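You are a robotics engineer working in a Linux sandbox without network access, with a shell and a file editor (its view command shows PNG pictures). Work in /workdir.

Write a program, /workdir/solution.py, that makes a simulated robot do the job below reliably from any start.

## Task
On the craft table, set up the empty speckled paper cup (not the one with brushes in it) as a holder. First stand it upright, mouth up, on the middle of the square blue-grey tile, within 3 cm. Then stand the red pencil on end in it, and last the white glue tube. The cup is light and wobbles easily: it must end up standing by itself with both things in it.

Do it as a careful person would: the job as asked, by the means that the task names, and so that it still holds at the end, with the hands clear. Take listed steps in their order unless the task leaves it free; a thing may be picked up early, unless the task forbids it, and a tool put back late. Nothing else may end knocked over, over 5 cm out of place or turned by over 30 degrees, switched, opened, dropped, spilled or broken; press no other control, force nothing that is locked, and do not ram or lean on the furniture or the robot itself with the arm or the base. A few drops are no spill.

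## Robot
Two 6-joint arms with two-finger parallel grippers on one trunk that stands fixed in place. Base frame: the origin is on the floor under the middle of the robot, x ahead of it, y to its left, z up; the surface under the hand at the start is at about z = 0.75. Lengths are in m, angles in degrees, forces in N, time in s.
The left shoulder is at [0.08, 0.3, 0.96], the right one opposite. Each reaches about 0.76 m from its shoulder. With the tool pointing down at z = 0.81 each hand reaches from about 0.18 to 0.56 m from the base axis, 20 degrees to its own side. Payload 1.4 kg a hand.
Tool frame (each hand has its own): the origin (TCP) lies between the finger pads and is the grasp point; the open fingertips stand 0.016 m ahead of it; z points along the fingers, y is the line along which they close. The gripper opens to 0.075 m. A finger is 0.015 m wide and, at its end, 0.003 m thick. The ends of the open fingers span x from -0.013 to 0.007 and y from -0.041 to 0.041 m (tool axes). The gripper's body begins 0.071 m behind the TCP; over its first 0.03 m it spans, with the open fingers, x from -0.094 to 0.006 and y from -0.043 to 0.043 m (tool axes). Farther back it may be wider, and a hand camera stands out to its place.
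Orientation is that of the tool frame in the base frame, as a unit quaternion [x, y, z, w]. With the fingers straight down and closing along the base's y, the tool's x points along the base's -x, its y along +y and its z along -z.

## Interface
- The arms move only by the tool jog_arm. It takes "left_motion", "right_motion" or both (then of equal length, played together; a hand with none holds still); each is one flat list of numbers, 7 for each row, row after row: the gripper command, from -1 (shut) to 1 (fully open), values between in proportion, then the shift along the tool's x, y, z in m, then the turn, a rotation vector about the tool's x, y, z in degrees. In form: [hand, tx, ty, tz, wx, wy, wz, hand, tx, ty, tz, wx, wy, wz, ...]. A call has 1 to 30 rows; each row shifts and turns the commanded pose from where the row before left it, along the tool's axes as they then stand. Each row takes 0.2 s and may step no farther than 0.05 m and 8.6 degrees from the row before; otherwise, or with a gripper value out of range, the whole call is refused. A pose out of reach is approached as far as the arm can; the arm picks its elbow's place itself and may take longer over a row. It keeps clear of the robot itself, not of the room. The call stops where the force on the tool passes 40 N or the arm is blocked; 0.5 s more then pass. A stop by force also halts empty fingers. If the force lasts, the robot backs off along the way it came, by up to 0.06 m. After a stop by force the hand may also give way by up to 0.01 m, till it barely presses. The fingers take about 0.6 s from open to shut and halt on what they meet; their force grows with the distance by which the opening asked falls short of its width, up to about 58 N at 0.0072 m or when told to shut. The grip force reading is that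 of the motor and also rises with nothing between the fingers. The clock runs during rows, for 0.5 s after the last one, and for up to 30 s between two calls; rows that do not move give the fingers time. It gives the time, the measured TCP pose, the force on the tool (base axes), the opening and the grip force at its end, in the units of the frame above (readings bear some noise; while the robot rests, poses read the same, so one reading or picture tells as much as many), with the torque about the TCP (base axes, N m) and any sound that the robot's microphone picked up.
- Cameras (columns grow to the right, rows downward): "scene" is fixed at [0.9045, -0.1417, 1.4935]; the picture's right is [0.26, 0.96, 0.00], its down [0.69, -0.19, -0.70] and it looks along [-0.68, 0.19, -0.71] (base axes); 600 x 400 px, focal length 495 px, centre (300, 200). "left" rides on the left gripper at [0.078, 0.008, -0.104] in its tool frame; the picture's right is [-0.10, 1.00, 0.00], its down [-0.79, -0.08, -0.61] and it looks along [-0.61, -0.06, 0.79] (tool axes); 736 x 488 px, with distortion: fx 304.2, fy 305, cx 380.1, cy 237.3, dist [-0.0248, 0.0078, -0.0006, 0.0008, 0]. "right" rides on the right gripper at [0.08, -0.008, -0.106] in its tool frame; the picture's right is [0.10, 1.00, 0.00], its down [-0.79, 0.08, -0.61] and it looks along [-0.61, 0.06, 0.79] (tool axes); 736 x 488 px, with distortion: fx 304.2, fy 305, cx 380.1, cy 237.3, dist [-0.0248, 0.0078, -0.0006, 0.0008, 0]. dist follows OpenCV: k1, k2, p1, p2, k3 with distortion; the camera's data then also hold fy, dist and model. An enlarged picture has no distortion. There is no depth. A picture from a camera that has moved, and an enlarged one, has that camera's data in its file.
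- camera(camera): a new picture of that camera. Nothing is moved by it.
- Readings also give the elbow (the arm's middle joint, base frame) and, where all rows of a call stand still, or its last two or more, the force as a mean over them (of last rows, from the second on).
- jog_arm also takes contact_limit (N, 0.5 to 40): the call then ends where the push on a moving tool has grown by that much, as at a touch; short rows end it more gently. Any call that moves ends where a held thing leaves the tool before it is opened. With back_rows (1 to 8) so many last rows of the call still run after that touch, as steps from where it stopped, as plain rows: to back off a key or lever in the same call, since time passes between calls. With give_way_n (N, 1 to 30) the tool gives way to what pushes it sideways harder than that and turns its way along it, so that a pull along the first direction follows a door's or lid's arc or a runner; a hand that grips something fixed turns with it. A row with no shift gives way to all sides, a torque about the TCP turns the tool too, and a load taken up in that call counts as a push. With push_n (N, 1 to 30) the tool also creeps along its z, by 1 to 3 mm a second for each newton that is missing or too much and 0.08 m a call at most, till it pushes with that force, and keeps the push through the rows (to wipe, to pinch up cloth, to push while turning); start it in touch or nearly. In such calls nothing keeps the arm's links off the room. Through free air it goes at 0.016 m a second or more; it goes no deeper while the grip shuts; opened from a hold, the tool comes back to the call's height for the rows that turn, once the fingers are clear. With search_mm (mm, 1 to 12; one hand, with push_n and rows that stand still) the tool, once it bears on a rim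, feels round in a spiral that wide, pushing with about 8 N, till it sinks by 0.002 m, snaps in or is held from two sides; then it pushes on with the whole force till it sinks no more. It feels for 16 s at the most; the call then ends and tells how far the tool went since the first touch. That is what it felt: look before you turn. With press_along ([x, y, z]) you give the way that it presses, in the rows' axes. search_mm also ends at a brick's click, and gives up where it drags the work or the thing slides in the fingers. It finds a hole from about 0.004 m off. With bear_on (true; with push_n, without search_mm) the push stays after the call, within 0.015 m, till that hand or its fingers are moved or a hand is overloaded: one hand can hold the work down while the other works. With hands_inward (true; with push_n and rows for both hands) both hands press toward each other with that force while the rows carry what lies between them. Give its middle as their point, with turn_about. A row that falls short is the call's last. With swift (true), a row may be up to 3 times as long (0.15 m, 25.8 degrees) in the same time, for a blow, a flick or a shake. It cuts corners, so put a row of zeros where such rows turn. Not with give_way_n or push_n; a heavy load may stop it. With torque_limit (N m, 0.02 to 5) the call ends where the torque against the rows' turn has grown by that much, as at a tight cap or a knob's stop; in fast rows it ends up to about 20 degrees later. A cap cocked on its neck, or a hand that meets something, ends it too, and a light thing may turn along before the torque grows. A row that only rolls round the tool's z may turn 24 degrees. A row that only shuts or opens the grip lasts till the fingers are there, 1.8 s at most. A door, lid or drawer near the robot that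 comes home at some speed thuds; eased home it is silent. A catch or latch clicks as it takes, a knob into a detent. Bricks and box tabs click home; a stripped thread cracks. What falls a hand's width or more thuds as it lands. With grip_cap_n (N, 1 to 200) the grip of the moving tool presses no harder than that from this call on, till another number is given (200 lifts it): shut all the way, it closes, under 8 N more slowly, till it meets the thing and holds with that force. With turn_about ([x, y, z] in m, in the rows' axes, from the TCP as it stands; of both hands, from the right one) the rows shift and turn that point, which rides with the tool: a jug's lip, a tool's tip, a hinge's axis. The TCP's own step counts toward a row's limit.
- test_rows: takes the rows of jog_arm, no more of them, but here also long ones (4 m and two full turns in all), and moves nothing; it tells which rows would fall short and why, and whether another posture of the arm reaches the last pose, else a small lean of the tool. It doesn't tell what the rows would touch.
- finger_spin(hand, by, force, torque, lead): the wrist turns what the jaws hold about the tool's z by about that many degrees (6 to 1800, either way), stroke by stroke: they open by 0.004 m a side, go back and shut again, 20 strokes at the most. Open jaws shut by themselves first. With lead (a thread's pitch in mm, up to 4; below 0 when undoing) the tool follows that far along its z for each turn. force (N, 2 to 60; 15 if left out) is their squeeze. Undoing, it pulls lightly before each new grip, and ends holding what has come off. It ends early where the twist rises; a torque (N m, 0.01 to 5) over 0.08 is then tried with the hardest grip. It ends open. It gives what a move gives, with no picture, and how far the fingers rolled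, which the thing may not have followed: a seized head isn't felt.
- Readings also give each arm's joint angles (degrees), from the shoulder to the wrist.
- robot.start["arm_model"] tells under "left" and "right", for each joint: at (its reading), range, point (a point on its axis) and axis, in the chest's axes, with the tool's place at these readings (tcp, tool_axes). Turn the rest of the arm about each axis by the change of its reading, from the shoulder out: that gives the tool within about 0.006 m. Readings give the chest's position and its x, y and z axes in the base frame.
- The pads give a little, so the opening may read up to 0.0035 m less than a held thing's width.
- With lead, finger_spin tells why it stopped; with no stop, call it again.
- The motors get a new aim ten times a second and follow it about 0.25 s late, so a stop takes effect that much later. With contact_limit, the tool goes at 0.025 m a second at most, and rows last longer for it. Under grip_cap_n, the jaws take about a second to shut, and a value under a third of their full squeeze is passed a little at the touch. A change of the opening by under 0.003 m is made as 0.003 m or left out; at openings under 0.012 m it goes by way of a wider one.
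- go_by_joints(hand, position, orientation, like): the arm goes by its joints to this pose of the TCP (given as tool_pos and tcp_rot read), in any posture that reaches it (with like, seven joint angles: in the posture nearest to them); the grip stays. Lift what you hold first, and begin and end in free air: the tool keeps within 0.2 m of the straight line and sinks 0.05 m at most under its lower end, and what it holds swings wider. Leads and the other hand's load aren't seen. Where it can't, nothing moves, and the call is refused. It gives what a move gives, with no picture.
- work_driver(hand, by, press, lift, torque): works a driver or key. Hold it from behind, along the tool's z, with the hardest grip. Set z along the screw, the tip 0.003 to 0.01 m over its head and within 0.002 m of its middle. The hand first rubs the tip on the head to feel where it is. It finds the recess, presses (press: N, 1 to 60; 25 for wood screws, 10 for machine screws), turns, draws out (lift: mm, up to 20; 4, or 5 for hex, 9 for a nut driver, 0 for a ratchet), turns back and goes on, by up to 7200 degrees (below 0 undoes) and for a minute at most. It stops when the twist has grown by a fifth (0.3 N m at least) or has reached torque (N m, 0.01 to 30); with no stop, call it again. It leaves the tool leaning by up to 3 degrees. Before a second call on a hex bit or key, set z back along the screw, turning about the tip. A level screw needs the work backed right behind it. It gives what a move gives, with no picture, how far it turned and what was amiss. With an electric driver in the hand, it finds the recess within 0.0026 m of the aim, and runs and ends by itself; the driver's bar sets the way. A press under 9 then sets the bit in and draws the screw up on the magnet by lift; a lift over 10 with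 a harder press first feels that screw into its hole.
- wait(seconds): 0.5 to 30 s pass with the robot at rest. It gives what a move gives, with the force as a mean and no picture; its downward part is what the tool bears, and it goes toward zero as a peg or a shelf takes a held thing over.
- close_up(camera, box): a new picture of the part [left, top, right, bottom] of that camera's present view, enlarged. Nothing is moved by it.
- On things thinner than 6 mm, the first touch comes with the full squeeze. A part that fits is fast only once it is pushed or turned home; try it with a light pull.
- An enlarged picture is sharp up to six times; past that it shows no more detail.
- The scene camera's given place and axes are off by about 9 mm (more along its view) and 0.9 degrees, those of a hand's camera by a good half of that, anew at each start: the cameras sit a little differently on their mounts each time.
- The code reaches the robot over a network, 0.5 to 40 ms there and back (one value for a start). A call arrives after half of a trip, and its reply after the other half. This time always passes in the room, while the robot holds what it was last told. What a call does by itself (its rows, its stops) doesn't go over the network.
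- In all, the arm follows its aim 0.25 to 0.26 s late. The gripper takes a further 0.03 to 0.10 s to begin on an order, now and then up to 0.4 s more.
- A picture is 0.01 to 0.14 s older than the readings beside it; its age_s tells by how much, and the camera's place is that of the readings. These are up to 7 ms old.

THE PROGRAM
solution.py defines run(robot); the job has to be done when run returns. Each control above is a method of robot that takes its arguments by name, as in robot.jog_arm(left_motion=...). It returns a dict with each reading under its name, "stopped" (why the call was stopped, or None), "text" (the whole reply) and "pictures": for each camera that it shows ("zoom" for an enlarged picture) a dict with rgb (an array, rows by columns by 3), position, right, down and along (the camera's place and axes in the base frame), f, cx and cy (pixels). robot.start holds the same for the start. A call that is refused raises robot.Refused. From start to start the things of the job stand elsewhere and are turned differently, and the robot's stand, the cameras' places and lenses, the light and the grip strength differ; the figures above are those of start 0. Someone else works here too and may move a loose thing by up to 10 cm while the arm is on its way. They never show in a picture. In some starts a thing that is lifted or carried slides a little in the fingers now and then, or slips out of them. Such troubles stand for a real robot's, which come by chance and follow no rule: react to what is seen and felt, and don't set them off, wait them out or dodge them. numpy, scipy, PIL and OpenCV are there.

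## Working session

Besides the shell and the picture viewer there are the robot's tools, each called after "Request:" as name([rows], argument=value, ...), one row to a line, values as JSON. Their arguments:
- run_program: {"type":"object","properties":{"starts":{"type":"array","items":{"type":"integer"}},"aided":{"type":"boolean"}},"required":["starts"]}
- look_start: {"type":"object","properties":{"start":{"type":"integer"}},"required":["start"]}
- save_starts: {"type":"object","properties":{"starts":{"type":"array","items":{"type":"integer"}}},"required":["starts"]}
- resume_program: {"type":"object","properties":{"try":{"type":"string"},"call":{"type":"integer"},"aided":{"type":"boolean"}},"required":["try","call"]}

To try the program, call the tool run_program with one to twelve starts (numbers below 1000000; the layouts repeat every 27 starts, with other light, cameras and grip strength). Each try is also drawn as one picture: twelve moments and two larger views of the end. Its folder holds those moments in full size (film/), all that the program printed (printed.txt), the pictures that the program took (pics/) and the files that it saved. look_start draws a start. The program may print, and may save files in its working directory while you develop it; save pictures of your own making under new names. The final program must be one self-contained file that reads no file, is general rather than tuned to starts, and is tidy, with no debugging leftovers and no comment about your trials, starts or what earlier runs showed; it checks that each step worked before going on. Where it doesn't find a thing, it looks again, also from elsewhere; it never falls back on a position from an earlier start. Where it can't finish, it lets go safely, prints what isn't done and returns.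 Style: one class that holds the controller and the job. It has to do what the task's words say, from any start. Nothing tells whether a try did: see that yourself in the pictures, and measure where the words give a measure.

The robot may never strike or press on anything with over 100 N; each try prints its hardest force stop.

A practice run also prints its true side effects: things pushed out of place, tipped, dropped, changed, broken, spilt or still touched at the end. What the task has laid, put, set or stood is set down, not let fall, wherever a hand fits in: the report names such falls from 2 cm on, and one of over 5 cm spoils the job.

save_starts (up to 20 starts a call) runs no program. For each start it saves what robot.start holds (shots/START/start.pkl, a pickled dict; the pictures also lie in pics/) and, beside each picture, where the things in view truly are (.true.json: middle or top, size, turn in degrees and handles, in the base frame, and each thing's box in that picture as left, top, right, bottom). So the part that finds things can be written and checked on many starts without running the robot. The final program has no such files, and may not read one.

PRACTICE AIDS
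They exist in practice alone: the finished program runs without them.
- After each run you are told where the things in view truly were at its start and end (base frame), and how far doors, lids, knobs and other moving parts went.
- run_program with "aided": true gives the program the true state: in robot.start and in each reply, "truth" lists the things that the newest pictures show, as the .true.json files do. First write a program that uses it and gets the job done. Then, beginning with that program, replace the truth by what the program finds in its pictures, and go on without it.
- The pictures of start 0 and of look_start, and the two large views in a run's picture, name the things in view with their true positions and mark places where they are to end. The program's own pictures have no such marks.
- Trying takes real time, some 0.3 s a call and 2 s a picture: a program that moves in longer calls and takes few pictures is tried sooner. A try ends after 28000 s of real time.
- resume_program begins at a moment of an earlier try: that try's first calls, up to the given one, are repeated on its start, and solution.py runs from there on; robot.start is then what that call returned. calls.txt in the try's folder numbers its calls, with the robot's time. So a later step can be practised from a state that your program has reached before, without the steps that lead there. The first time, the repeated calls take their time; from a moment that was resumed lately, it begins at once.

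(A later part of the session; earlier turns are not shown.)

Request:
run_program(starts=[295,296,300,307,308,309,311,315,317,318,320,323])

```text
start 295: the program ran to its end; ended at 425 s after 204 calls; force stops 0; side effects: none; picture: runs/029_start295/film.png
truly, at the start (base frame, m): paper cup middle [0.552, 0.018, 0.806], turned -90.0 degrees; work tile top [0.351, 0.04, 0.756], turned -113.0 degrees; pencil middle [0.332, 0.189, 0.754], turned 180.0 degrees; glue tube middle [0.391, -0.147, 0.756], turned -86.0 degrees; clay cat charm middle [0.41, -0.29, 0.757], turned -90.0 degrees; unpainted heart middle [0.384, 0.3, 0.754], turned -80.0 degrees; yellow swivel ring middle [0.405, -0.267, 0.752], turned to -0.0 degrees (shut -100.0, open 100.0); unpainted heart middle [0.399, 0.366, 0.754], turned -125.0 degrees; mobile phone middle [0.327, -0.349, 0.755], turned -83.0 degrees; bear key charm middle [0.396, -0.217, 0.754], turned -90.0 degrees; unpainted bear middle [0.321, 0.26, 0.754], turned -75.0 degrees; phone side button middle [0.362, -0.384, 0.755], slid to -0.0 (shut 0.0, open 0.001); unpainted bear middle [0.301, 0.33, 0.754], turned -110.0 degrees; case snap tab middle [0.52, -0.202, 0.817], turned to -0.0 degrees (shut 0.0, open 25.0); findings case middle [0.516, -0.289, 0.758], turned -15.0 degrees; jump ring middle [0.523, -0.309, 0.752], turned -30.0 degrees
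truly, at the end (base frame, m): paper cup middle [0.356, 0.04, 0.812], turned -95.0 degrees; pencil middle [0.371, 0.017, 0.845], turned 120.0 degrees; glue tube middle [0.361, 0.051, 0.814], turned -50.0 degrees; clay cat charm middle [0.41, -0.29, 0.757], turned -90.0 degrees; unpainted heart middle [0.384, 0.3, 0.754], turned -80.0 degrees; yellow swivel ring middle [0.405, -0.267, 0.752], turned to -0.0 degrees (shut -100.0, open 100.0); mobile phone middle [0.327, -0.349, 0.755], turned -83.0 degrees; unpainted bear middle [0.321, 0.26, 0.754], turned -75.0 degrees; unpainted heart middle [0.399, 0.366, 0.754], turned -125.0 degrees; bear key charm middle [0.396, -0.217, 0.754], turned -90.0 degrees; phone side button middle [0.362, -0.384, 0.755], slid to -0.0 (shut 0.0, open 0.001); case snap tab middle [0.52, -0.202, 0.817], turned to -0.0 degrees (shut 0.0, open 25.0); unpainted bear middle [0.301, 0.33, 0.754], turned -110.0 degrees; case lid middle [0.533, -0.226, 0.786], turned to 136.2 degrees (shut 0.0, open 136.0); findings case middle [0.516, -0.289, 0.758], turned -15.0 degrees; clay star bead middle [0.412, -0.166, 0.754], turned -91.0 degrees
truly, parts that move: yellow swivel ring turns from -100 (shut) to 100 (open) degrees: -0 at the start, -0 to -0 on the way, -0 at the end; phone side button slides from 0 (shut) to 1 (open) mm: -0 at the start, -0 to -0 on the way, -0 at the end; case snap tab turns from 0 (shut) to 25 (open) degrees: -0 at the start, -0 to -0 on the way, -0 at the end; blue clasp gate turns from 0 (shut) to 28 (open) degrees: -0 at the start, -0 to -0 on the way, -0 at the end; blue swivel ring turns from 0 (shut) to 360 (open) degrees: -0 at the start, -0 to -0 on the way, -0 at the end; case lid turns from 0 (shut) to 136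 (open) degrees: 136.2 at the start, 136.2 to 136.2 on the way, 136.2 at the end; box flap turns from 178 (shut) to 0 (open) degrees: -0 at the start, -0 to -0 on the way, -0 at the end; pliers handle turns from 0 (shut) to 34 (open) degrees: -0 at the start, -0 to -0 on the way, -0 at the end
Done: the cup stands on the tile with the pencil and the glue tube in it.

start 296: the program ran to its end; ended at 508 s after 231 calls; force stops 0; side effects: none; picture: runs/029_start296/film.png
truly, at the start (base frame, m): paper cup middle [0.552, 0.068, 0.806], turned -90.0 degrees; work tile top [0.316, 0.046, 0.756], turned 86.0 degrees; pencil middle [0.497, 0.238, 0.754], turned -157.0 degrees; glue tube middle [0.391, -0.097, 0.756], turned -86.0 degrees; phone side button middle [0.362, -0.334, 0.755], slid to -0.0 (shut 0.0, open 0.001); clay cat charm middle [0.41, -0.24, 0.757], turned -90.0 degrees; unpainted heart middle [0.384, 0.35, 0.754], turned -80.0 degrees; mobile phone middle [0.327, -0.299, 0.755], turned -83.0 degrees; unpainted bear middle [0.321, 0.31, 0.754], turned -75.0 degrees; yellow swivel ring middle [0.405, -0.217, 0.752], turned to -0.0 degrees (shut -100.0, open 100.0); unpainted heart middle [0.399, 0.416, 0.754], turned -125.0 degrees; unpainted bear middle [0.301, 0.38, 0.754], turned -110.0 degrees; findings case middle [0.516, -0.239, 0.758], turned -15.0 degrees; jump ring middle [0.523, -0.259, 0.752], turned -30.0 degrees; bear key charm middle [0.396, -0.167, 0.754], turned -90.0 degrees; jump ring middle [0.528, -0.242, 0.752], turned -90.0 degrees
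truly, at the end (base frame, m): paper cup middle [0.325, 0.04, 0.812], turned -104.0 degrees; pencil middle [0.345, 0.022, 0.845], turned 135.0 degrees; glue tube middle [0.325, 0.046, 0.811], turned -46.0 degrees; phone side button middle [0.362, -0.334, 0.755], slid to -0.0 (shut 0.0, open 0.001); clay cat charm middle [0.41, -0.24, 0.757], turned -90.0 degrees; mobile phone middle [0.327, -0.299, 0.755], turned -83.0 degrees; unpainted bear middle [0.321, 0.31, 0.754], turned -75.0 degrees; unpainted heart middle [0.384, 0.35, 0.754], turned -80.0 degrees; yellow swivel ring middle [0.405, -0.217, 0.752], turned to -0.0 degrees (shut -100.0, open 100.0); unpainted bear middle [0.301, 0.38, 0.754], turned -110.0 degrees; unpainted heart middle [0.399, 0.416, 0.754], turned -125.0 degrees; bear key charm middle [0.396, -0.167, 0.754], turned -90.0 degrees; case snap tab middle [0.52, -0.152, 0.817], turned to -0.0 degrees (shut 0.0, open 25.0); findings case middle [0.516, -0.239, 0.758], turned -15.0 degrees; jump ring middle [0.523, -0.259, 0.752], turned -30.0 degrees; jump ring middle [0.528, -0.242, 0.752], turned -90.0 degrees
truly, parts that move: phone side button slides from 0 (shut) to 1 (open) mm: -0 at the start, -0 to -0 on the way, -0 at the end; yellow swivel ring turns from -100 (shut) to 100 (open) degrees: -0 at the start, -0 to -0 on the way, -0 at the end; blue clasp gate turns from 0 (shut) to 28 (open) degrees: -0 at the start, -0 to -0 on the way, -0 at the end; blue swivel ring turns from 0 (shut) to 360 (open) degrees: -0 at the start, -0 to -0 on the way, -0 at the end; case snap tab turns from 0 (shut) to 25 (open) degrees: -0 at the start, -0 to -0 on the way, -0 at the end; case lid turns from 0 (shut) to 136 (open) degrees: 136.2 at the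 start, 136.2 to 136.2 on the way, 136.2 at the end; box flap turns from 178 (shut) to 0 (open) degrees: -0 at the start, -0 to -0 on the way, -0 at the end; pliers handle turns from 0 (shut) to 34 (open) degrees: -0 at the start, -0 to -0 on the way, -0 at the end
Trouble: the paper cup is no longer where it was.
Done: the cup stands on the tile with the pencil and the glue tube in it.

start 300: the program ran to its end; ended at 715 s after 339 calls; force stops 0; side effects: none; picture: runs/029_start300/film.png
truly, at the start (base frame, m): paper cup middle [0.602, 0.018, 0.806], turned -90.0 degrees; work tile top [0.351, -0.002, 0.756], turned 3.0 degrees; pencil middle [0.543, 0.159, 0.754], turned -159.0 degrees; glue tube middle [0.441, -0.147, 0.756], turned -86.0 degrees; mobile phone middle [0.377, -0.349, 0.755], turned -83.0 degrees; unpainted heart middle [0.434, 0.3, 0.754], turned -80.0 degrees; clay cat charm middle [0.46, -0.29, 0.757], turned -90.0 degrees; unpainted bear middle [0.371, 0.26, 0.754], turned -75.0 degrees; unpainted bear middle [0.351, 0.33, 0.754], turned -110.0 degrees; yellow swivel ring middle [0.455, -0.267, 0.752], turned to -0.0 degrees (shut -100.0, open 100.0); phone side button middle [0.412, -0.384, 0.755], slid to -0.0 (shut 0.0, open 0.001); unpainted heart middle [0.449, 0.366, 0.754], turned -125.0 degrees; bear key charm middle [0.446, -0.217, 0.754], turned -90.0 degrees; acrylic clay roller middle [0.41, 0.443, 0.762], turned -87.0 degrees; clay star bead middle [0.462, -0.166, 0.754], turned -91.0 degrees; case snap tab middle [0.57, -0.202, 0.817], turned to -0.0 degrees (shut 0.0, open 25.0)
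truly, at the end (base frame, m): paper cup middle [0.356, -0.007, 0.812], turned -106.0 degrees; work tile top [0.351, -0.002, 0.756], turned 3.0 degrees; pencil middle [0.372, -0.027, 0.844], turned -52.0 degrees; glue tube middle [0.359, 0.0, 0.812], turned -69.0 degrees; unpainted bear middle [0.371, 0.26, 0.754], turned -75.0 degrees; unpainted bear middle [0.351, 0.33, 0.754], turned -110.0 degrees; mobile phone middle [0.377, -0.349, 0.755], turned -83.0 degrees; unpainted heart middle [0.434, 0.3, 0.754], turned -80.0 degrees; clay cat charm middle [0.46, -0.29, 0.757], turned -90.0 degrees; yellow swivel ring middle [0.455, -0.267, 0.752], turned to -0.0 degrees (shut -100.0, open 100.0); unpainted heart middle [0.449, 0.366, 0.754], turned -125.0 degrees; bear key charm middle [0.446, -0.217, 0.754], turned -90.0 degrees; acrylic clay roller middle [0.41, 0.443, 0.762], turned -87.0 degrees; clay star bead middle [0.462, -0.166, 0.754], turned -91.0 degrees; case snap tab middle [0.57, -0.202, 0.817], turned to -0.0 degrees (shut 0.0, open 25.0); findings case middle [0.566, -0.289, 0.758], turned -15.0 degrees
truly, parts that move: yellow swivel ring turns from -100 (shut) to 100 (open) degrees: -0 at the start, -0 to -0 on the way, -0 at the end; phone side button slides from 0 (shut) to 1 (open) mm: -0 at the start, -0 to -0 on the way, -0 at the end; case snap tab turns from 0 (shut) to 25 (open) degrees: -0 at the start, -0 to -0 on the way, -0 at the end; blue clasp gate turns from 0 (shut) to 28 (open) degrees: -0 at the start, -0 to -0 on the way, -0 at the end; blue swivel ring turns from 0 (shut) to 360 (open) degrees: -0 at the start, -0 to -0 on the way, -0 at the end; pliers handle turns from 0 (shut) to 34 (open) degrees: -0 at the start, -0 to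 -0 on the way, -0 at the end; chain link turns from -100 (shut) to 100 (open) degrees: -0.1 at the start, -0.1 to -0 on the way, -0 at the end; chain link turns from -100 (shut) to 100 (open) degrees: -0 at the start, -0 to -0 on the way, -0 at the end
Trouble: the paper cup is no longer where it was.
Trouble: the paper cup is nowhere to be seen.
Done: the cup stands on the tile with the pencil and the glue tube in it.

start 307: the program ran to its end; ended at 562 s after 258 calls; force stops 0; side effects: none; picture: runs/029_start307/film.png
truly, at the start (base frame, m): paper cup middle [0.602, -0.032, 0.806], turned -90.0 degrees; work tile top [0.37, 0.027, 0.756], turned -57.0 degrees; pencil middle [0.533, 0.128, 0.754], turned 105.0 degrees; glue tube middle [0.441, -0.197, 0.756], turned -86.0 degrees; unpainted bear middle [0.351, 0.28, 0.754], turned -110.0 degrees; unpainted heart middle [0.449, 0.316, 0.754], turned -125.0 degrees; bear key charm middle [0.446, -0.267, 0.754], turned -90.0 degrees; yellow swivel ring middle [0.455, -0.317, 0.752], turned to -0.0 degrees (shut -100.0, open 100.0); clay cat charm middle [0.46, -0.34, 0.757], turned -90.0 degrees; unpainted heart middle [0.434, 0.25, 0.754], turned -80.0 degrees; acrylic clay roller middle [0.41, 0.393, 0.762], turned -87.0 degrees; mobile phone middle [0.377, -0.399, 0.755], turned -83.0 degrees; unpainted bear middle [0.371, 0.21, 0.754], turned -75.0 degrees; clay star bead middle [0.462, -0.216, 0.754], turned -91.0 degrees; glue cap middle [0.492, -0.194, 0.759], turned -86.0 degrees; case snap tab middle [0.57, -0.252, 0.817], turned to -0.0 degrees (shut 0.0, open 25.0)
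truly, at the end (base frame, m): paper cup middle [0.376, 0.026, 0.812], turned -98.0 degrees; pencil middle [0.394, 0.006, 0.845], turned -65.0 degrees; glue tube middle [0.382, 0.034, 0.813], turned -46.0 degrees; unpainted bear middle [0.351, 0.28, 0.754], turned -110.0 degrees; bear key charm middle [0.446, -0.267, 0.754], turned -90.0 degrees; unpainted heart middle [0.449, 0.316, 0.754], turned -125.0 degrees; yellow swivel ring middle [0.455, -0.317, 0.752], turned to -0.0 degrees (shut -100.0, open 100.0); unpainted heart middle [0.434, 0.25, 0.754], turned -80.0 degrees; clay cat charm middle [0.46, -0.34, 0.757], turned -90.0 degrees; acrylic clay roller middle [0.41, 0.393, 0.762], turned -87.0 degrees; unpainted bear middle [0.371, 0.21, 0.754], turned -75.0 degrees; mobile phone middle [0.377, -0.399, 0.755], turned -83.0 degrees; clay star bead middle [0.462, -0.216, 0.754], turned -91.0 degrees; case snap tab middle [0.57, -0.252, 0.817], turned to -0.0 degrees (shut 0.0, open 25.0); star key clasp middle [0.461, -0.152, 0.752], turned -90.0 degrees; blue clasp gate middle [0.455, -0.147, 0.752], turned to -0.0 degrees (shut 0.0, open 28.0)
truly, parts that move: yellow swivel ring turns from -100 (shut) to 100 (open) degrees: -0 at the start, -0 to -0 on the way, -0 at the end; case snap tab turns from 0 (shut) to 25 (open) degrees: -0 at the start, -0 to -0 on the way, -0 at the end; blue clasp gate turns from 0 (shut) to 28 (open) degrees: -0 at the start, -0 to -0 on the way, -0 at the end; blue swivel ring turns from 0 (shut) to 360 (open) degrees: -0 at the start, -0 to -0 on the way, -0 at the end; case lid turns from 0 (shut) to 136 (open) degrees: 136.2 at the start, 136.2 to 136.2 on the way, 136.2 at the end; box flap turns from 178 (shut) to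 0 (open) degrees: -0 at the start, -0 to -0 on the way, -0 at the end; pliers handle turns from 0 (shut) to 34 (open) degrees: -0 at the start, -0 to -0 on the way, -0 at the end; chain link turns from -100 (shut) to 100 (open) degrees: -0 at the start, -0 to -0 on the way, -0 at the end
Trouble: the paper cup is no longer where it was.
Trouble: the left arm did not get where it was sent (stopped in row 4 (left hand): the held thing left the tool; the commanded pose is now the measured one).
Done: the cup stands on the tile with the pencil and the glue tube in it.

start 308: the program ran to its end; ended at 530 s after 252 calls; force stops 0; side effects: none; picture: runs/029_start308/film.png
truly, at the start (base frame, m): paper cup middle [0.602, 0.018, 0.806], turned -90.0 degrees; work tile top [0.382, 0.008, 0.756], turned -100.0 degrees; pencil middle [0.549, 0.186, 0.754], turned 5.0 degrees; glue tube middle [0.441, -0.147, 0.756], turned -86.0 degrees; unpainted heart middle [0.434, 0.3, 0.754], turned -80.0 degrees; mobile phone middle [0.377, -0.349, 0.755], turned -83.0 degrees; unpainted bear middle [0.371, 0.26, 0.754], turned -75.0 degrees; clay cat charm middle [0.46, -0.29, 0.757], turned -90.0 degrees; unpainted bear middle [0.351, 0.33, 0.754], turned -110.0 degrees; yellow swivel ring middle [0.455, -0.267, 0.752], turned to -0.0 degrees (shut -100.0, open 100.0); phone side button middle [0.412, -0.384, 0.755], slid to -0.0 (shut 0.0, open 0.001); unpainted heart middle [0.449, 0.366, 0.754], turned -125.0 degrees; bear key charm middle [0.446, -0.217, 0.754], turned -90.0 degrees; acrylic clay roller middle [0.41, 0.443, 0.762], turned -87.0 degrees; clay star bead middle [0.462, -0.166, 0.754], turned -91.0 degrees; case snap tab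 middle [0.57, -0.202, 0.817], turned to -0.0 degrees (shut 0.0, open 25.0)
truly, at the end (base frame, m): paper cup middle [0.386, 0.005, 0.812], turned -100.0 degrees; work tile top [0.382, 0.008, 0.756], turned -100.0 degrees; pencil middle [0.407, -0.014, 0.846], turned 134.0 degrees; glue tube middle [0.387, 0.009, 0.811], turned -51.0 degrees; mobile phone middle [0.377, -0.349, 0.755], turned -83.0 degrees; unpainted bear middle [0.371, 0.26, 0.754], turned -75.0 degrees; unpainted bear middle [0.351, 0.33, 0.754], turned -110.0 degrees; unpainted heart middle [0.434, 0.3, 0.754], turned -80.0 degrees; clay cat charm middle [0.46, -0.29, 0.757], turned -90.0 degrees; yellow swivel ring middle [0.455, -0.267, 0.752], turned to -0.0 degrees (shut -100.0, open 100.0); phone side button middle [0.412, -0.384, 0.755], slid to -0.0 (shut 0.0, open 0.001); unpainted heart middle [0.449, 0.366, 0.754], turned -125.0 degrees; bear key charm middle [0.446, -0.217, 0.754], turned -90.0 degrees; acrylic clay roller middle [0.41, 0.443, 0.762], turned -87.0 degrees; clay star bead middle [0.462, -0.166, 0.754], turned -91.0 degrees; case snap tab middle [0.57, -0.202, 0.817], turned to -0.0 degrees (shut 0.0, open 25.0)
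truly, parts that move: yellow swivel ring turns from -100 (shut) to 100 (open) degrees: -0 at the start, -0 to -0 on the way, -0 at the end; phone side button slides from 0 (shut) to 1 (open) mm: -0 at the start, -0 to -0 on the way, -0 at the end; case snap tab turns from 0 (shut) to 25 (open) degrees: -0 at the start, -0 to -0 on the way, -0 at the end; blue clasp gate turns from 0 (shut) to 28 (open) degrees: -0 at the start, -0 to -0 on the way, -0 at the end; blue swivel ring turns from 0 (shut) to 360 (open) degrees: -0 at the start, -0 to -0 on the way, -0 at the end; case lid turns from 0 (shut) to 136 (open) degrees: 136.2 at the start, 136.2 to 136.2 on the way, 136.2 at the end; box flap turns from 178 (shut) to 0 (open) degrees: -0 at the start, -0 to -0 on the way, -0 at the end; pliers handle turns from 0 (shut) to 34 (open) degrees: -0 at the start, -0 to -0 on the way, -0 at the end
Done: the cup stands on the tile with the pencil and the glue tube in it.

start 309: the program ran to its end; ended at 505 s after 248 calls; force stops 0; side effects: none; picture: runs/029_start309/film.png
truly, at the start (base frame, m): paper cup middle [0.602, 0.018, 0.806], turned -90.0 degrees; work tile top [0.42, 0.0, 0.756], turned -90.0 degrees; pencil middle [0.461, 0.178, 0.754], turned 161.0 degrees; glue tube middle [0.441, -0.147, 0.756], turned -86.0 degrees; unpainted heart middle [0.434, 0.3, 0.754], turned -80.0 degrees; mobile phone middle [0.377, -0.349, 0.755], turned -83.0 degrees; unpainted bear middle [0.371, 0.26, 0.754], turned -75.0 degrees; clay cat charm middle [0.46, -0.29, 0.757], turned -90.0 degrees; unpainted bear middle [0.351, 0.33, 0.754], turned -110.0 degrees; yellow swivel ring middle [0.455, -0.267, 0.752], turned to -0.0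 degrees (shut -100.0, open 100.0); unpainted heart middle [0.449, 0.366, 0.754], turned -125.0 degrees; bear key charm middle [0.446, -0.217, 0.754], turned -90.0 degrees; acrylic clay roller middle [0.41, 0.443, 0.762], turned -87.0 degrees; clay star bead middle [0.462, -0.166, 0.754], turned -91.0 degrees; case snap tab middle [0.57, -0.202, 0.817], turned to -0.0 degrees (shut 0.0, open 25.0); findings case middle [0.566, -0.289, 0.758], turned -15.0 degrees
truly, at the end (base frame, m): paper cup middle [0.426, 0.002, 0.812], turned -100.0 degrees; work tile top [0.42, 0.0, 0.756], turned -90.0 degrees; pencil middle [0.448, -0.014, 0.845], turned 141.0 degrees; glue tube middle [0.427, 0.006, 0.811], turned -50.0 degrees; unpainted bear middle [0.371, 0.26, 0.754], turned -75.0 degrees; unpainted bear middle [0.351, 0.33, 0.754], turned -110.0 degrees; mobile phone middle [0.377, -0.349, 0.755], turned -83.0 degrees; unpainted heart middle [0.434, 0.3, 0.754], turned -80.0 degrees; clay cat charm middle [0.46, -0.29, 0.757], turned -90.0 degrees; yellow swivel ring middle [0.455, -0.267, 0.752], turned to -0.0 degrees (shut -100.0, open 100.0); unpainted heart middle [0.449, 0.366, 0.754], turned -125.0 degrees; bear key charm middle [0.446, -0.217, 0.754], turned -90.0 degrees; acrylic clay roller middle [0.41, 0.443, 0.762], turned -87.0 degrees; clay star bead middle [0.462, -0.166, 0.754], turned -91.0 degrees; case snap tab middle [0.57, -0.202, 0.817], turned to -0.0 degrees (shut 0.0, open 25.0); findings case middle [0.566, -0.289, 0.758], turned -15.0 degrees
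truly, parts that move: yellow swivel ring turns from -100 (shut) to 100 (open) degrees: -0 at the start, -0 to -0 on the way, -0 at the end; case snap tab turns from 0 (shut) to 25 (open) degrees: -0 at the start, -0 to -0 on the way, -0 at the end; blue clasp gate turns from 0 (shut) to 28 (open) degrees: -0 at the start, -0 to -0 on the way, -0 at the end; blue swivel ring turns from 0 (shut) to 360 (open) degrees: -0 at the start, -0 to -0 on the way, -0 at the end; case lid turns from 0 (shut) to 136 (open) degrees: 136.2 at the start, 136.2 to 136.2 on the way, 136.2 at the end; box flap turns from 178 (shut) to 0 (open) degrees: -0 at the start, -0 to -0 on the way, -0 at the end; pliers handle turns from 0 (shut) to 34 (open) degrees: -0 at the start, -0 to -0 on the way, -0 at the end; pink clasp gate turns from 0 (shut) to 28 (open) degrees: -0 at the start, -0 to -0 on the way, -0 at the end
Trouble: the pencil is no longer where it was.
Done: the cup stands on the tile with the pencil and the glue tube in it.

start 311: the program ran to its end; ended at 454 s after 218 calls; force stops 0; side effects: none; picture: runs/029_start311/film.png
truly, at the start (base frame, m): paper cup middle [0.602, 0.068, 0.806], turned -90.0 degrees; work tile top [0.375, 0.043, 0.756], turned 1.0 degrees; pencil middle [0.377, 0.214, 0.754], turned -6.0 degrees; glue tube middle [0.441, -0.097, 0.756], turned -86.0 degrees; mobile phone middle [0.377, -0.299, 0.755], turned -83.0 degrees; phone side button middle [0.412, -0.334, 0.755], slid to -0.0 (shut 0.0, open 0.001); unpainted bear middle [0.371, 0.31, 0.754], turned -75.0 degrees; unpainted heart middle [0.434, 0.35, 0.754], turned -80.0 degrees; clay cat charm middle [0.46, -0.24, 0.757], turned -90.0 degrees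; unpainted bear middle [0.351, 0.38, 0.754], turned -110.0 degrees; unpainted heart middle [0.449, 0.416, 0.754], turned -125.0 degrees; bear key charm middle [0.446, -0.167, 0.754], turned -90.0 degrees; star key clasp middle [0.4, -0.449, 0.752], turned -90.0 degrees; pink clasp gate middle [0.393, -0.458, 0.752], turned to -0.0 degrees (shut 0.0, open 28.0); pink swivel ring middle [0.412, -0.472, 0.752], turned to -0.0 degrees (shut 0.0, open 360.0); findings case middle [0.566, -0.239, 0.758], turned -15.0 degrees
truly, at the end (base frame, m): paper cup middle [0.379, 0.042, 0.812], turned -99.0 degrees; work tile top [0.375, 0.043, 0.756], turned 1.0 degrees; pencil middle [0.4, 0.025, 0.845], turned -37.0 degrees; glue tube middle [0.381, 0.044, 0.811], turned -60.0 degrees; mobile phone middle [0.377, -0.299, 0.755], turned -83.0 degrees; phone side button middle [0.412, -0.334, 0.755], slid to -0.0 (shut 0.0, open 0.001); unpainted bear middle [0.371, 0.31, 0.754], turned -75.0 degrees; clay cat charm middle [0.46, -0.24, 0.757], turned -90.0 degrees; unpainted heart middle [0.434, 0.35, 0.754], turned -80.0 degrees; unpainted bear middle [0.351, 0.38, 0.754], turned -110.0 degrees; yellow swivel ring middle [0.455, -0.217, 0.752], turned to -0.0 degrees (shut -100.0, open 100.0); unpainted heart middle [0.449, 0.416, 0.754], turned -125.0 degrees; bear key charm middle [0.446, -0.167, 0.754], turned -90.0 degrees; star key clasp middle [0.4, -0.449, 0.752], turned -90.0 degrees; pink clasp gate middle [0.393, -0.458, 0.752], turned to -0.0 degrees (shut 0.0, open 28.0); glue cap middle [0.403, 0.057, 0.854], turned -60.0 degrees
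truly, parts that move: phone side button slides from 0 (shut) to 1 (open) mm: -0 at the start, -0 to -0 on the way, -0 at the end; pink clasp gate turns from 0 (shut) to 28 (open) degrees: -0 at the start, -0 to -0 on the way, -0 at the end; pink swivel ring turns from 0 (shut) to 360 (open) degrees: -0 at the start, -0 to -0 on the way, -0 at the end; blue clasp gate turns from 0 (shut) to 28 (open) degrees: -0 at the start, -0 to -0 on the way, -0 at the end; blue swivel ring turns from 0 (shut) to 360 (open) degrees: -0 at the start, -0 to -0 on the way, -0 at the end; case snap tab turns from 0 (shut) to 25 (open) degrees: -0 at the start, -0 to -0 on the way, -0 at the end; case lid turns from 0 (shut) to 136 (open) degrees: 136.2 at the start, 136.2 to 136.2 on the way, 136.2 at the end; pliers handle turns from 0 (shut) to 34 (open) degrees: -0 at the start, -0 to -0 on the way, -0 at the end
Trouble: the pencil is no longer where it was.
Done: the cup stands on the tile with the pencil and the glue tube in it.

start 315: the program ran to its end; ended at 1016 s after 478 calls; force stops 0; side effects: none; picture: runs/029_start315/film.png
truly, at the start (base frame, m): paper cup middle [0.552, 0.018, 0.806], turned -90.0 degrees; work tile top [0.347, 0.013, 0.756], turned -3.0 degrees; pencil middle [0.522, 0.23, 0.754], turned 17.0 degrees; glue tube middle [0.391, -0.147, 0.756], turned -86.0 degrees; clay cat charm middle [0.41, -0.29, 0.757], turned -90.0 degrees; unpainted heart middle [0.384, 0.3, 0.754], turned -80.0 degrees; yellow swivel ring middle [0.405, -0.267, 0.752], turned to -0.0 degrees (shut -100.0, open 100.0); unpainted heart middle [0.399, 0.366, 0.754], turned -125.0 degrees; bear key charm middle [0.396, -0.217, 0.754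], turned -90.0 degrees; mobile phone middle [0.327, -0.349, 0.755], turned -83.0 degrees; unpainted bear middle [0.321, 0.26, 0.754], turned -75.0 degrees; phone side button middle [0.362, -0.384, 0.755], slid to -0.0 (shut 0.0, open 0.001); unpainted bear middle [0.301, 0.33, 0.754], turned -110.0 degrees; case snap tab middle [0.52, -0.202, 0.817], turned to -0.0 degrees (shut 0.0, open 25.0); findings case middle [0.516, -0.289, 0.758], turned -15.0 degrees; case lid middle [0.533, -0.226, 0.786], turned to 136.2 degrees (shut 0.0, open 136.0)
truly, at the end (base frame, m): paper cup middle [0.351, 0.012, 0.812], turned -102.0 degrees; work tile top [0.347, 0.013, 0.756], turned -3.0 degrees; pencil middle [0.405, 0.219, 0.754], turned 17.0 degrees; glue tube middle [0.391, -0.147, 0.756], turned -86.0 degrees; clay cat charm middle [0.41, -0.29, 0.757], turned -90.0 degrees; unpainted heart middle [0.384, 0.3, 0.754], turned -80.0 degrees; yellow swivel ring middle [0.405, -0.267, 0.752], turned to -0.0 degrees (shut -100.0, open 100.0); unpainted bear middle [0.321, 0.26, 0.754], turned -75.0 degrees; mobile phone middle [0.327, -0.349, 0.755], turned -83.0 degrees; bear key charm middle [0.396, -0.217, 0.754], turned -90.0 degrees; unpainted heart middle [0.399, 0.366, 0.754], turned -125.0 degrees; case snap tab middle [0.52, -0.202, 0.817], turned to -0.0 degrees (shut 0.0, open 25.0); phone side button middle [0.362, -0.384, 0.755], slid to -0.0 (shut 0.0, open 0.001); unpainted bear middle [0.301, 0.33, 0.754], turned -110.0 degrees; case lid middle [0.533, -0.226, 0.786], turned to 136.2 degrees (shut 0.0, open 136.0); findings case middle [0.516, -0.289, 0.758], turned -15.0 degrees
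truly, parts that move: yellow swivel ring turns from -100 (shut) to 100 (open) degrees: -0 at the start, -0 to -0 on the way, -0 at the end; phone side button slides from 0 (shut) to 1 (open) mm: -0 at the start, -0 to -0 on the way, -0 at the end; case snap tab turns from 0 (shut) to 25 (open) degrees: -0 at the start, -0 to -0 on the way, -0 at the end; case lid turns from 0 (shut) to 136 (open) degrees: 136.2 at the start, 136.2 to 136.2 on the way, 136.2 at the end; blue clasp gate turns from 0 (shut) to 28 (open) degrees: -0 at the start, -0 to -0 on the way, -0 at the end; blue swivel ring turns from 0 (shut) to 360 (open) degrees: -0 at the start, -0 to -0 on the way, -0 at the end; box flap turns from 178 (shut) to 0 (open) degrees: -0 at the start, -0 to -0 on the way, -0 at the end; pliers handle turns from 0 (shut) to 34 (open) degrees: -0 at the start, -0 to -0 on the way, -0 at the end
Trouble: the pencil is no longer where it was.
Trouble: the pencil is no longer where it was.
Trouble: the pencil is no longer where it was.
Trouble: the pencil is no longer where it was.
Trouble: the pencil is no longer where it was.
Trouble: the pencil is no longer where it was.
Trouble: the pencil is no longer where it was.
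Trouble: the pencil is no longer where it was.
Trouble: the pencil is no longer where it was.
Trouble: the pencil is no longer where it was.
Trouble: the pencil is no longer where it was.
Trouble: the pencil is no longer where it was.
Trouble: the pencil is no longer where it was.
Not done: standing the pencil, the glue tube.

start 317: the program ran to its end; ended at 426 s after 216 calls; force stops 0; side effects: none; picture: runs/029_start317/film.png
truly, at the start (base frame, m): paper cup middle [0.602, 0.068, 0.806], turned -90.0 degrees; work tile top [0.408, 0.058, 0.756], turned 85.0 degrees; pencil middle [0.471, 0.214, 0.754], turned -2.0 degrees; glue tube middle [0.441, -0.097, 0.756], turned -86.0 degrees; mobile phone middle [0.377, -0.299, 0.755], turned -83.0 degrees; unpainted bear middle [0.371, 0.31, 0.754], turned -75.0 degrees; phone side button middle [0.412, -0.334, 0.755], slid to -0.0 (shut 0.0, open 0.001); unpainted heart middle [0.434, 0.35, 0.754], turned -80.0 degrees; clay cat charm middle [0.46, -0.24, 0.757], turned -90.0 degrees; unpainted bear middle [0.351, 0.38, 0.754], turned -110.0 degrees; yellow swivel ring middle [0.455, -0.217, 0.752], turned to -0.0 degrees (shut -100.0, open 100.0); unpainted heart middle [0.449, 0.416, 0.754], turned -125.0 degrees; bear key charm middle [0.446, -0.167, 0.754], turned -90.0 degrees; star key clasp middle [0.4, -0.449, 0.752], turned -90.0 degrees; pink clasp gate middle [0.393, -0.458, 0.752], turned to -0.0 degrees (shut 0.0, open 28.0); pink swivel ring middle [0.412, -0.472, 0.752], turned to -0.0 degrees (shut 0.0, open 360.0)
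truly, at the end (base frame, m): paper cup middle [0.418, 0.056, 0.812], turned -98.0 degrees; pencil middle [0.44, 0.041, 0.845], turned -47.0 degrees; glue tube middle [0.42, 0.06, 0.811], turned -51.0 degrees; mobile phone middle [0.377, -0.299, 0.755], turned -83.0 degrees; unpainted bear middle [0.371, 0.31, 0.754], turned -75.0 degrees; phone side button middle [0.412, -0.334, 0.755], slid to -0.0 (shut 0.0, open 0.001); unpainted heart middle [0.434, 0.35, 0.754], turned -80.0 degrees; unpainted bear middle [0.351, 0.38, 0.754], turned -110.0 degrees; clay cat charm middle [0.46, -0.24, 0.757], turned -90.0 degrees; yellow swivel ring middle [0.455, -0.217, 0.752], turned to -0.0 degrees (shut -100.0, open 100.0); unpainted heart middle [0.449, 0.416, 0.754], turned -125.0 degrees; bear key charm middle [0.446, -0.167, 0.754], turned -90.0 degrees; star key clasp middle [0.4, -0.449, 0.752], turned -90.0 degrees; glue cap middle [0.439, 0.077, 0.854], turned -51.0 degrees; pink clasp gate middle [0.393, -0.458, 0.752], turned to -0.0 degrees (shut 0.0, open 28.0); pink swivel ring middle [0.412, -0.472, 0.752], turned to -0.0 degrees (shut 0.0, open 360.0)
truly, parts that move: phone side button slides from 0 (shut) to 1 (open) mm: -0 at the start, -0 to -0 on the way, -0 at the end; yellow swivel ring turns from -100 (shut) to 100 (open) degrees: -0 at the start, -0 to -0 on the way, -0 at the end; pink clasp gate turns from 0 (shut) to 28 (open) degrees: -0 at the start, -0 to -0 on the way, -0 at the end; pink swivel ring turns from 0 (shut) to 360 (open) degrees: -0 at the start, -0 to -0 on the way, -0 at the end; blue clasp gate turns from 0 (shut) to 28 (open) degrees: -0 at the start, -0 to -0 on the way, -0 at the end; blue swivel ring turns from 0 (shut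) to 360 (open) degrees: -0 at the start, -0 to -0 on the way, -0 at the end; case snap tab turns from 0 (shut) to 25 (open) degrees: -0 at the start, -0 to -0 on the way, -0 at the end; case lid turns from 0 (shut) to 136 (open) degrees: 136.2 at the start, 136.2 to 136.2 on the way, 136.2 at the end
Done: the cup stands on the tile with the pencil and the glue tube in it.

start 318: the program ran to its end; ended at 424 s after 215 calls; force stops 0; side effects: none; picture: runs/029_start318/film.png
truly, at the start (base frame, m): paper cup middle [0.652, 0.018, 0.806], turned -90.0 degrees; work tile top [0.429, 0.043, 0.756], turned -159.0 degrees; pencil middle [0.498, 0.182, 0.754], turned 163.0 degrees; glue tube middle [0.491, -0.147, 0.756], turned -86.0 degrees; unpainted bear middle [0.401, 0.33, 0.754], turned -110.0 degrees; unpainted bear middle [0.421, 0.26, 0.754], turned -75.0 degrees; mobile phone middle [0.427, -0.349, 0.755], turned -83.0 degrees; unpainted heart middle [0.484, 0.3, 0.754], turned -80.0 degrees; clay cat charm middle [0.51, -0.29, 0.757], turned -90.0 degrees; yellow swivel ring middle [0.505, -0.267, 0.752], turned to -0.0 degrees (shut -100.0, open 100.0); unpainted heart middle [0.499, 0.366, 0.754], turned -125.0 degrees; bear key charm middle [0.496, -0.217, 0.754], turned -90.0 degrees; acrylic clay roller middle [0.46, 0.443, 0.762], turned -87.0 degrees; clay star bead middle [0.512, -0.166, 0.754], turned -91.0 degrees; star key clasp middle [0.45, -0.499, 0.752], turned -90.0 degrees; glue cap middle [0.542, -0.144, 0.759], turned -86.0 degrees
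truly, at the end (base frame, m): paper cup middle [0.435, 0.045, 0.812], turned -93.0 degrees; work tile top [0.429, 0.043, 0.756], turned -159.0 degrees; pencil middle [0.452, 0.023, 0.845], turned 112.0 degrees; glue tube middle [0.441, 0.055, 0.814], turned -43.0 degrees; unpainted bear middle [0.401, 0.33, 0.754], turned -110.0 degrees; unpainted bear middle [0.421, 0.26, 0.754], turned -75.0 degrees; mobile phone middle [0.427, -0.349, 0.755], turned -83.0 degrees; unpainted heart middle [0.484, 0.3, 0.754], turned -80.0 degrees; clay cat charm middle [0.51, -0.29, 0.757], turned -90.0 degrees; yellow swivel ring middle [0.505, -0.267, 0.752], turned to -0.0 degrees (shut -100.0, open 100.0); unpainted heart middle [0.499, 0.366, 0.754], turned -125.0 degrees; bear key charm middle [0.496, -0.217, 0.754], turned -90.0 degrees; acrylic clay roller middle [0.46, 0.443, 0.762], turned -87.0 degrees; glue cap middle [0.455, 0.069, 0.86], turned -43.0 degrees; clay star bead middle [0.512, -0.166, 0.754], turned -91.0 degrees; star key clasp middle [0.45, -0.499, 0.752], turned -90.0 degrees
truly, parts that move: yellow swivel ring turns from -100 (shut) to 100 (open) degrees: -0 at the start, -0 to -0 on the way, -0 at the end; blue clasp gate turns from 0 (shut) to 28 (open) degrees: -0 at the start, -0 to -0 on the way, -0 at the end; blue swivel ring turns from 0 (shut) to 360 (open) degrees: -0 at the start, -0 to -0 on the way, -0 at the end; case snap tab turns from 0 (shut) to 25 (open) degrees: -0 at the start, -0 to -0 on the way, -0 at the end; pliers handle turns from 0 (shut) to 34 (open) degrees: -0 at the start, -0 to -0 on the way, -0 at the end; box flap turns from 178 (shut) to 0 (open) degrees: -0 at the start, -0 to -0 on the way, -0 at the end; case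 lid turns from 0 (shut) to 136 (open) degrees: 136.2 at the start, 136.2 to 136.2 on the way, 136.2 at the end; chain link turns from -100 (shut) to 100 (open) degrees: 0 at the start, 0 to 0 on the way, 0 at the end
Done: the cup stands on the tile with the pencil and the glue tube in it.

start 320: the program ran to its end; ended at 473 s after 232 calls; force stops 0; side effects: none; picture: runs/029_start320/film.png
truly, at the start (base frame, m): paper cup middle [0.602, -0.032, 0.806], turned -90.0 degrees; work tile top [0.42, -0.05, 0.756], turned -90.0 degrees; pencil middle [0.524, 0.173, 0.754], turned -27.0 degrees; glue tube middle [0.441, -0.197, 0.756], turned -86.0 degrees; unpainted bear middle [0.351, 0.28, 0.754], turned -110.0 degrees; bear key charm middle [0.446, -0.267, 0.754], turned -90.0 degrees; unpainted heart middle [0.449, 0.316, 0.754], turned -125.0 degrees; yellow swivel ring middle [0.455, -0.317, 0.752], turned to -0.0 degrees (shut -100.0, open 100.0); clay cat charm middle [0.46, -0.34, 0.757], turned -90.0 degrees; unpainted heart middle [0.434, 0.25, 0.754], turned -80.0 degrees; acrylic clay roller middle [0.41, 0.393, 0.762], turned -87.0 degrees; unpainted bear middle [0.371, 0.21, 0.754], turned -75.0 degrees; mobile phone middle [0.377, -0.399, 0.755], turned -83.0 degrees; clay star bead middle [0.462, -0.216, 0.754], turned -91.0 degrees; glue cap middle [0.492, -0.194, 0.759], turned -86.0 degrees; case snap tab middle [0.57, -0.252, 0.817], turned to -0.0 degrees (shut 0.0, open 25.0)
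truly, at the end (base frame, m): paper cup middle [0.427, -0.05, 0.812], turned -93.0 degrees; work tile top [0.42, -0.05, 0.756], turned -90.0 degrees; pencil middle [0.446, -0.071, 0.846], turned 135.0 degrees; glue tube middle [0.435, -0.041, 0.814], turned -61.0 degrees; unpainted bear middle [0.351, 0.28, 0.754], turned -110.0 degrees; bear key charm middle [0.446, -0.267, 0.754], turned -90.0 degrees; unpainted heart middle [0.434, 0.25, 0.754], turned -80.0 degrees; unpainted heart middle [0.449, 0.316, 0.754], turned -125.0 degrees; yellow swivel ring middle [0.455, -0.317, 0.752], turned to -0.0 degrees (shut -100.0, open 100.0); clay cat charm middle [0.46, -0.34, 0.757], turned -90.0 degrees; unpainted bear middle [0.371, 0.21, 0.754], turned -75.0 degrees; acrylic clay roller middle [0.41, 0.393, 0.762], turned -87.0 degrees; mobile phone middle [0.377, -0.399, 0.755], turned -83.0 degrees; clay star bead middle [0.462, -0.216, 0.754], turned -91.0 degrees; case snap tab middle [0.57, -0.252, 0.817], turned to -0.0 degrees (shut 0.0, open 25.0); star key clasp middle [0.461, -0.152, 0.752], turned -90.0 degrees
truly, parts that move: yellow swivel ring turns from -100 (shut) to 100 (open) degrees: -0 at the start, -0 to -0 on the way, -0 at the end; case snap tab turns from 0 (shut) to 25 (open) degrees: -0 at the start, -0 to -0 on the way, -0 at the end; blue clasp gate turns from 0 (shut) to 28 (open) degrees: -0 at the start, -0 to -0 on the way, -0 at the end; blue swivel ring turns from 0 (shut) to 360 (open) degrees: -0 at the start, -0 to -0 on the way, -0 at the end; pliers handle turns from 0 (shut) to 34 (open) degrees: -0 at the start, -0 to -0 on the way, -0 at the end; case lid turns from 0 (shut) to 136 (open) degrees: 136.2 at the start, 136.2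 to 136.2 on the way, 136.2 at the end; box flap turns from 178 (shut) to 0 (open) degrees: -0 at the start, -0 to -0 on the way, -0 at the end; chain link turns from -100 (shut) to 100 (open) degrees: -0.1 at the start, -0.1 to -0.1 on the way, -0.1 at the end
Done: the cup stands on the tile with the pencil and the glue tube in it.

start 323: the program ran to its end; ended at 615 s after 287 calls; force stops 0; side effects: clasp blue was pushed out of place; picture: runs/029_start323/film.png
truly, at the start (base frame, m): paper cup middle [0.552, 0.068, 0.806], turned -90.0 degrees; work tile top [0.316, 0.046, 0.756], turned 86.0 degrees; pencil middle [0.497, 0.238, 0.754], turned -157.0 degrees; glue tube middle [0.391, -0.097, 0.756], turned -86.0 degrees; phone side button middle [0.362, -0.334, 0.755], slid to -0.0 (shut 0.0, open 0.001); clay cat charm middle [0.41, -0.24, 0.757], turned -90.0 degrees; unpainted heart middle [0.384, 0.35, 0.754], turned -80.0 degrees; mobile phone middle [0.327, -0.299, 0.755], turned -83.0 degrees; unpainted bear middle [0.321, 0.31, 0.754], turned -75.0 degrees; yellow swivel ring middle [0.405, -0.217, 0.752], turned to -0.0 degrees (shut -100.0, open 100.0); unpainted heart middle [0.399, 0.416, 0.754], turned -125.0 degrees; unpainted bear middle [0.301, 0.38, 0.754], turned -110.0 degrees; findings case middle [0.516, -0.239, 0.758], turned -15.0 degrees; jump ring middle [0.523, -0.259, 0.752], turned -30.0 degrees; bear key charm middle [0.396, -0.167, 0.754], turned -90.0 degrees; jump ring middle [0.528, -0.242, 0.752], turned -90.0 degrees
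truly, at the end (base frame, m): paper cup middle [0.318, 0.045, 0.812], turned -104.0 degrees; pencil middle [0.338, 0.026, 0.845], turned 136.0 degrees; glue tube middle [0.321, 0.048, 0.811], turned 127.0 degrees; phone side button middle [0.362, -0.334, 0.755], slid to -0.0 (shut 0.0, open 0.001); clay cat charm middle [0.41, -0.24, 0.757], turned -90.0 degrees; mobile phone middle [0.327, -0.299, 0.755], turned -83.0 degrees; unpainted bear middle [0.321, 0.31, 0.754], turned -75.0 degrees; unpainted heart middle [0.384, 0.35, 0.754], turned -80.0 degrees; yellow swivel ring middle [0.405, -0.217, 0.752], turned to -0.0 degrees (shut -100.0, open 100.0); unpainted bear middle [0.301, 0.38, 0.754], turned -110.0 degrees; bear key charm middle [0.396, -0.167, 0.754], turned -90.0 degrees; unpainted heart middle [0.399, 0.416, 0.754], turned -125.0 degrees; case snap tab middle [0.52, -0.152, 0.817], turned to -0.0 degrees (shut 0.0, open 25.0); findings case middle [0.516, -0.239, 0.758], turned -15.0 degrees; jump ring middle [0.523, -0.259, 0.752], turned -30.0 degrees; jump ring middle [0.528, -0.242, 0.752], turned -90.0 degrees
truly, parts that move: phone side button slides from 0 (shut) to 1 (open) mm: -0 at the start, -0 to -0 on the way, -0 at the end; yellow swivel ring turns from -100 (shut) to 100 (open) degrees: -0 at the start, -0 to -0 on the way, -0 at the end; blue clasp gate turns from 0 (shut) to 28 (open) degrees: -0 at the start, -0 to -0 on the way, -0 at the end; blue swivel ring turns from 0 (shut) to 360 (open) degrees: -0 at the start, -0 to -0 on the way, -0 at the end; pliers handle turns from 0 (shut) to 34 (open) degrees: -0 at the start, -0 to -0 on the way, -0 at the end; case snap tab turns from 0 (shut) to 25 (open) degrees: -0 at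 the start, -0 to -0 on the way, -0 at the end; case lid turns from 0 (shut) to 136 (open) degrees: 136.2 at the start, 136.2 to 136.2 on the way, 136.2 at the end; box flap turns from 178 (shut) to 0 (open) degrees: -0 at the start, -0 to -0 on the way, -0 at the end
Trouble: the right arm did not get where it was sent (stopped in row 5 (right hand): the held thing left the tool; the commanded pose is now the measured one).
Trouble: the right arm did not get where it was sent (stopped in row 9 (right hand): the held thing left the tool; the commanded pose is now the measured one).
Done: the cup stands on the tile with the pencil and the glue tube in it.
```

```bash
cd /workdir; ls; ls runs | tail -20; wc -l dev/p*.py; md5sum solution.py
```

```text
dev
dev_ctx2
dev_ctx4
dev_ctx5
pics
runs
shots
solution.py
start0
026_start256
026_start258
026_start259
026_start260
026_start265
026_start267
027_start259
028_start259
029_start295
029_start296
029_start300
029_start307
029_start308
029_start309
029_start311
029_start315
029_start317
029_start318
029_start320
029_start323
  630 dev/p1.py
  241 dev/p2.py
  174 dev/p3.py
  341 dev/p4.py
 1386 total
87e85a59d59dd84744e6ff7d3945dca5  solution.py
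```

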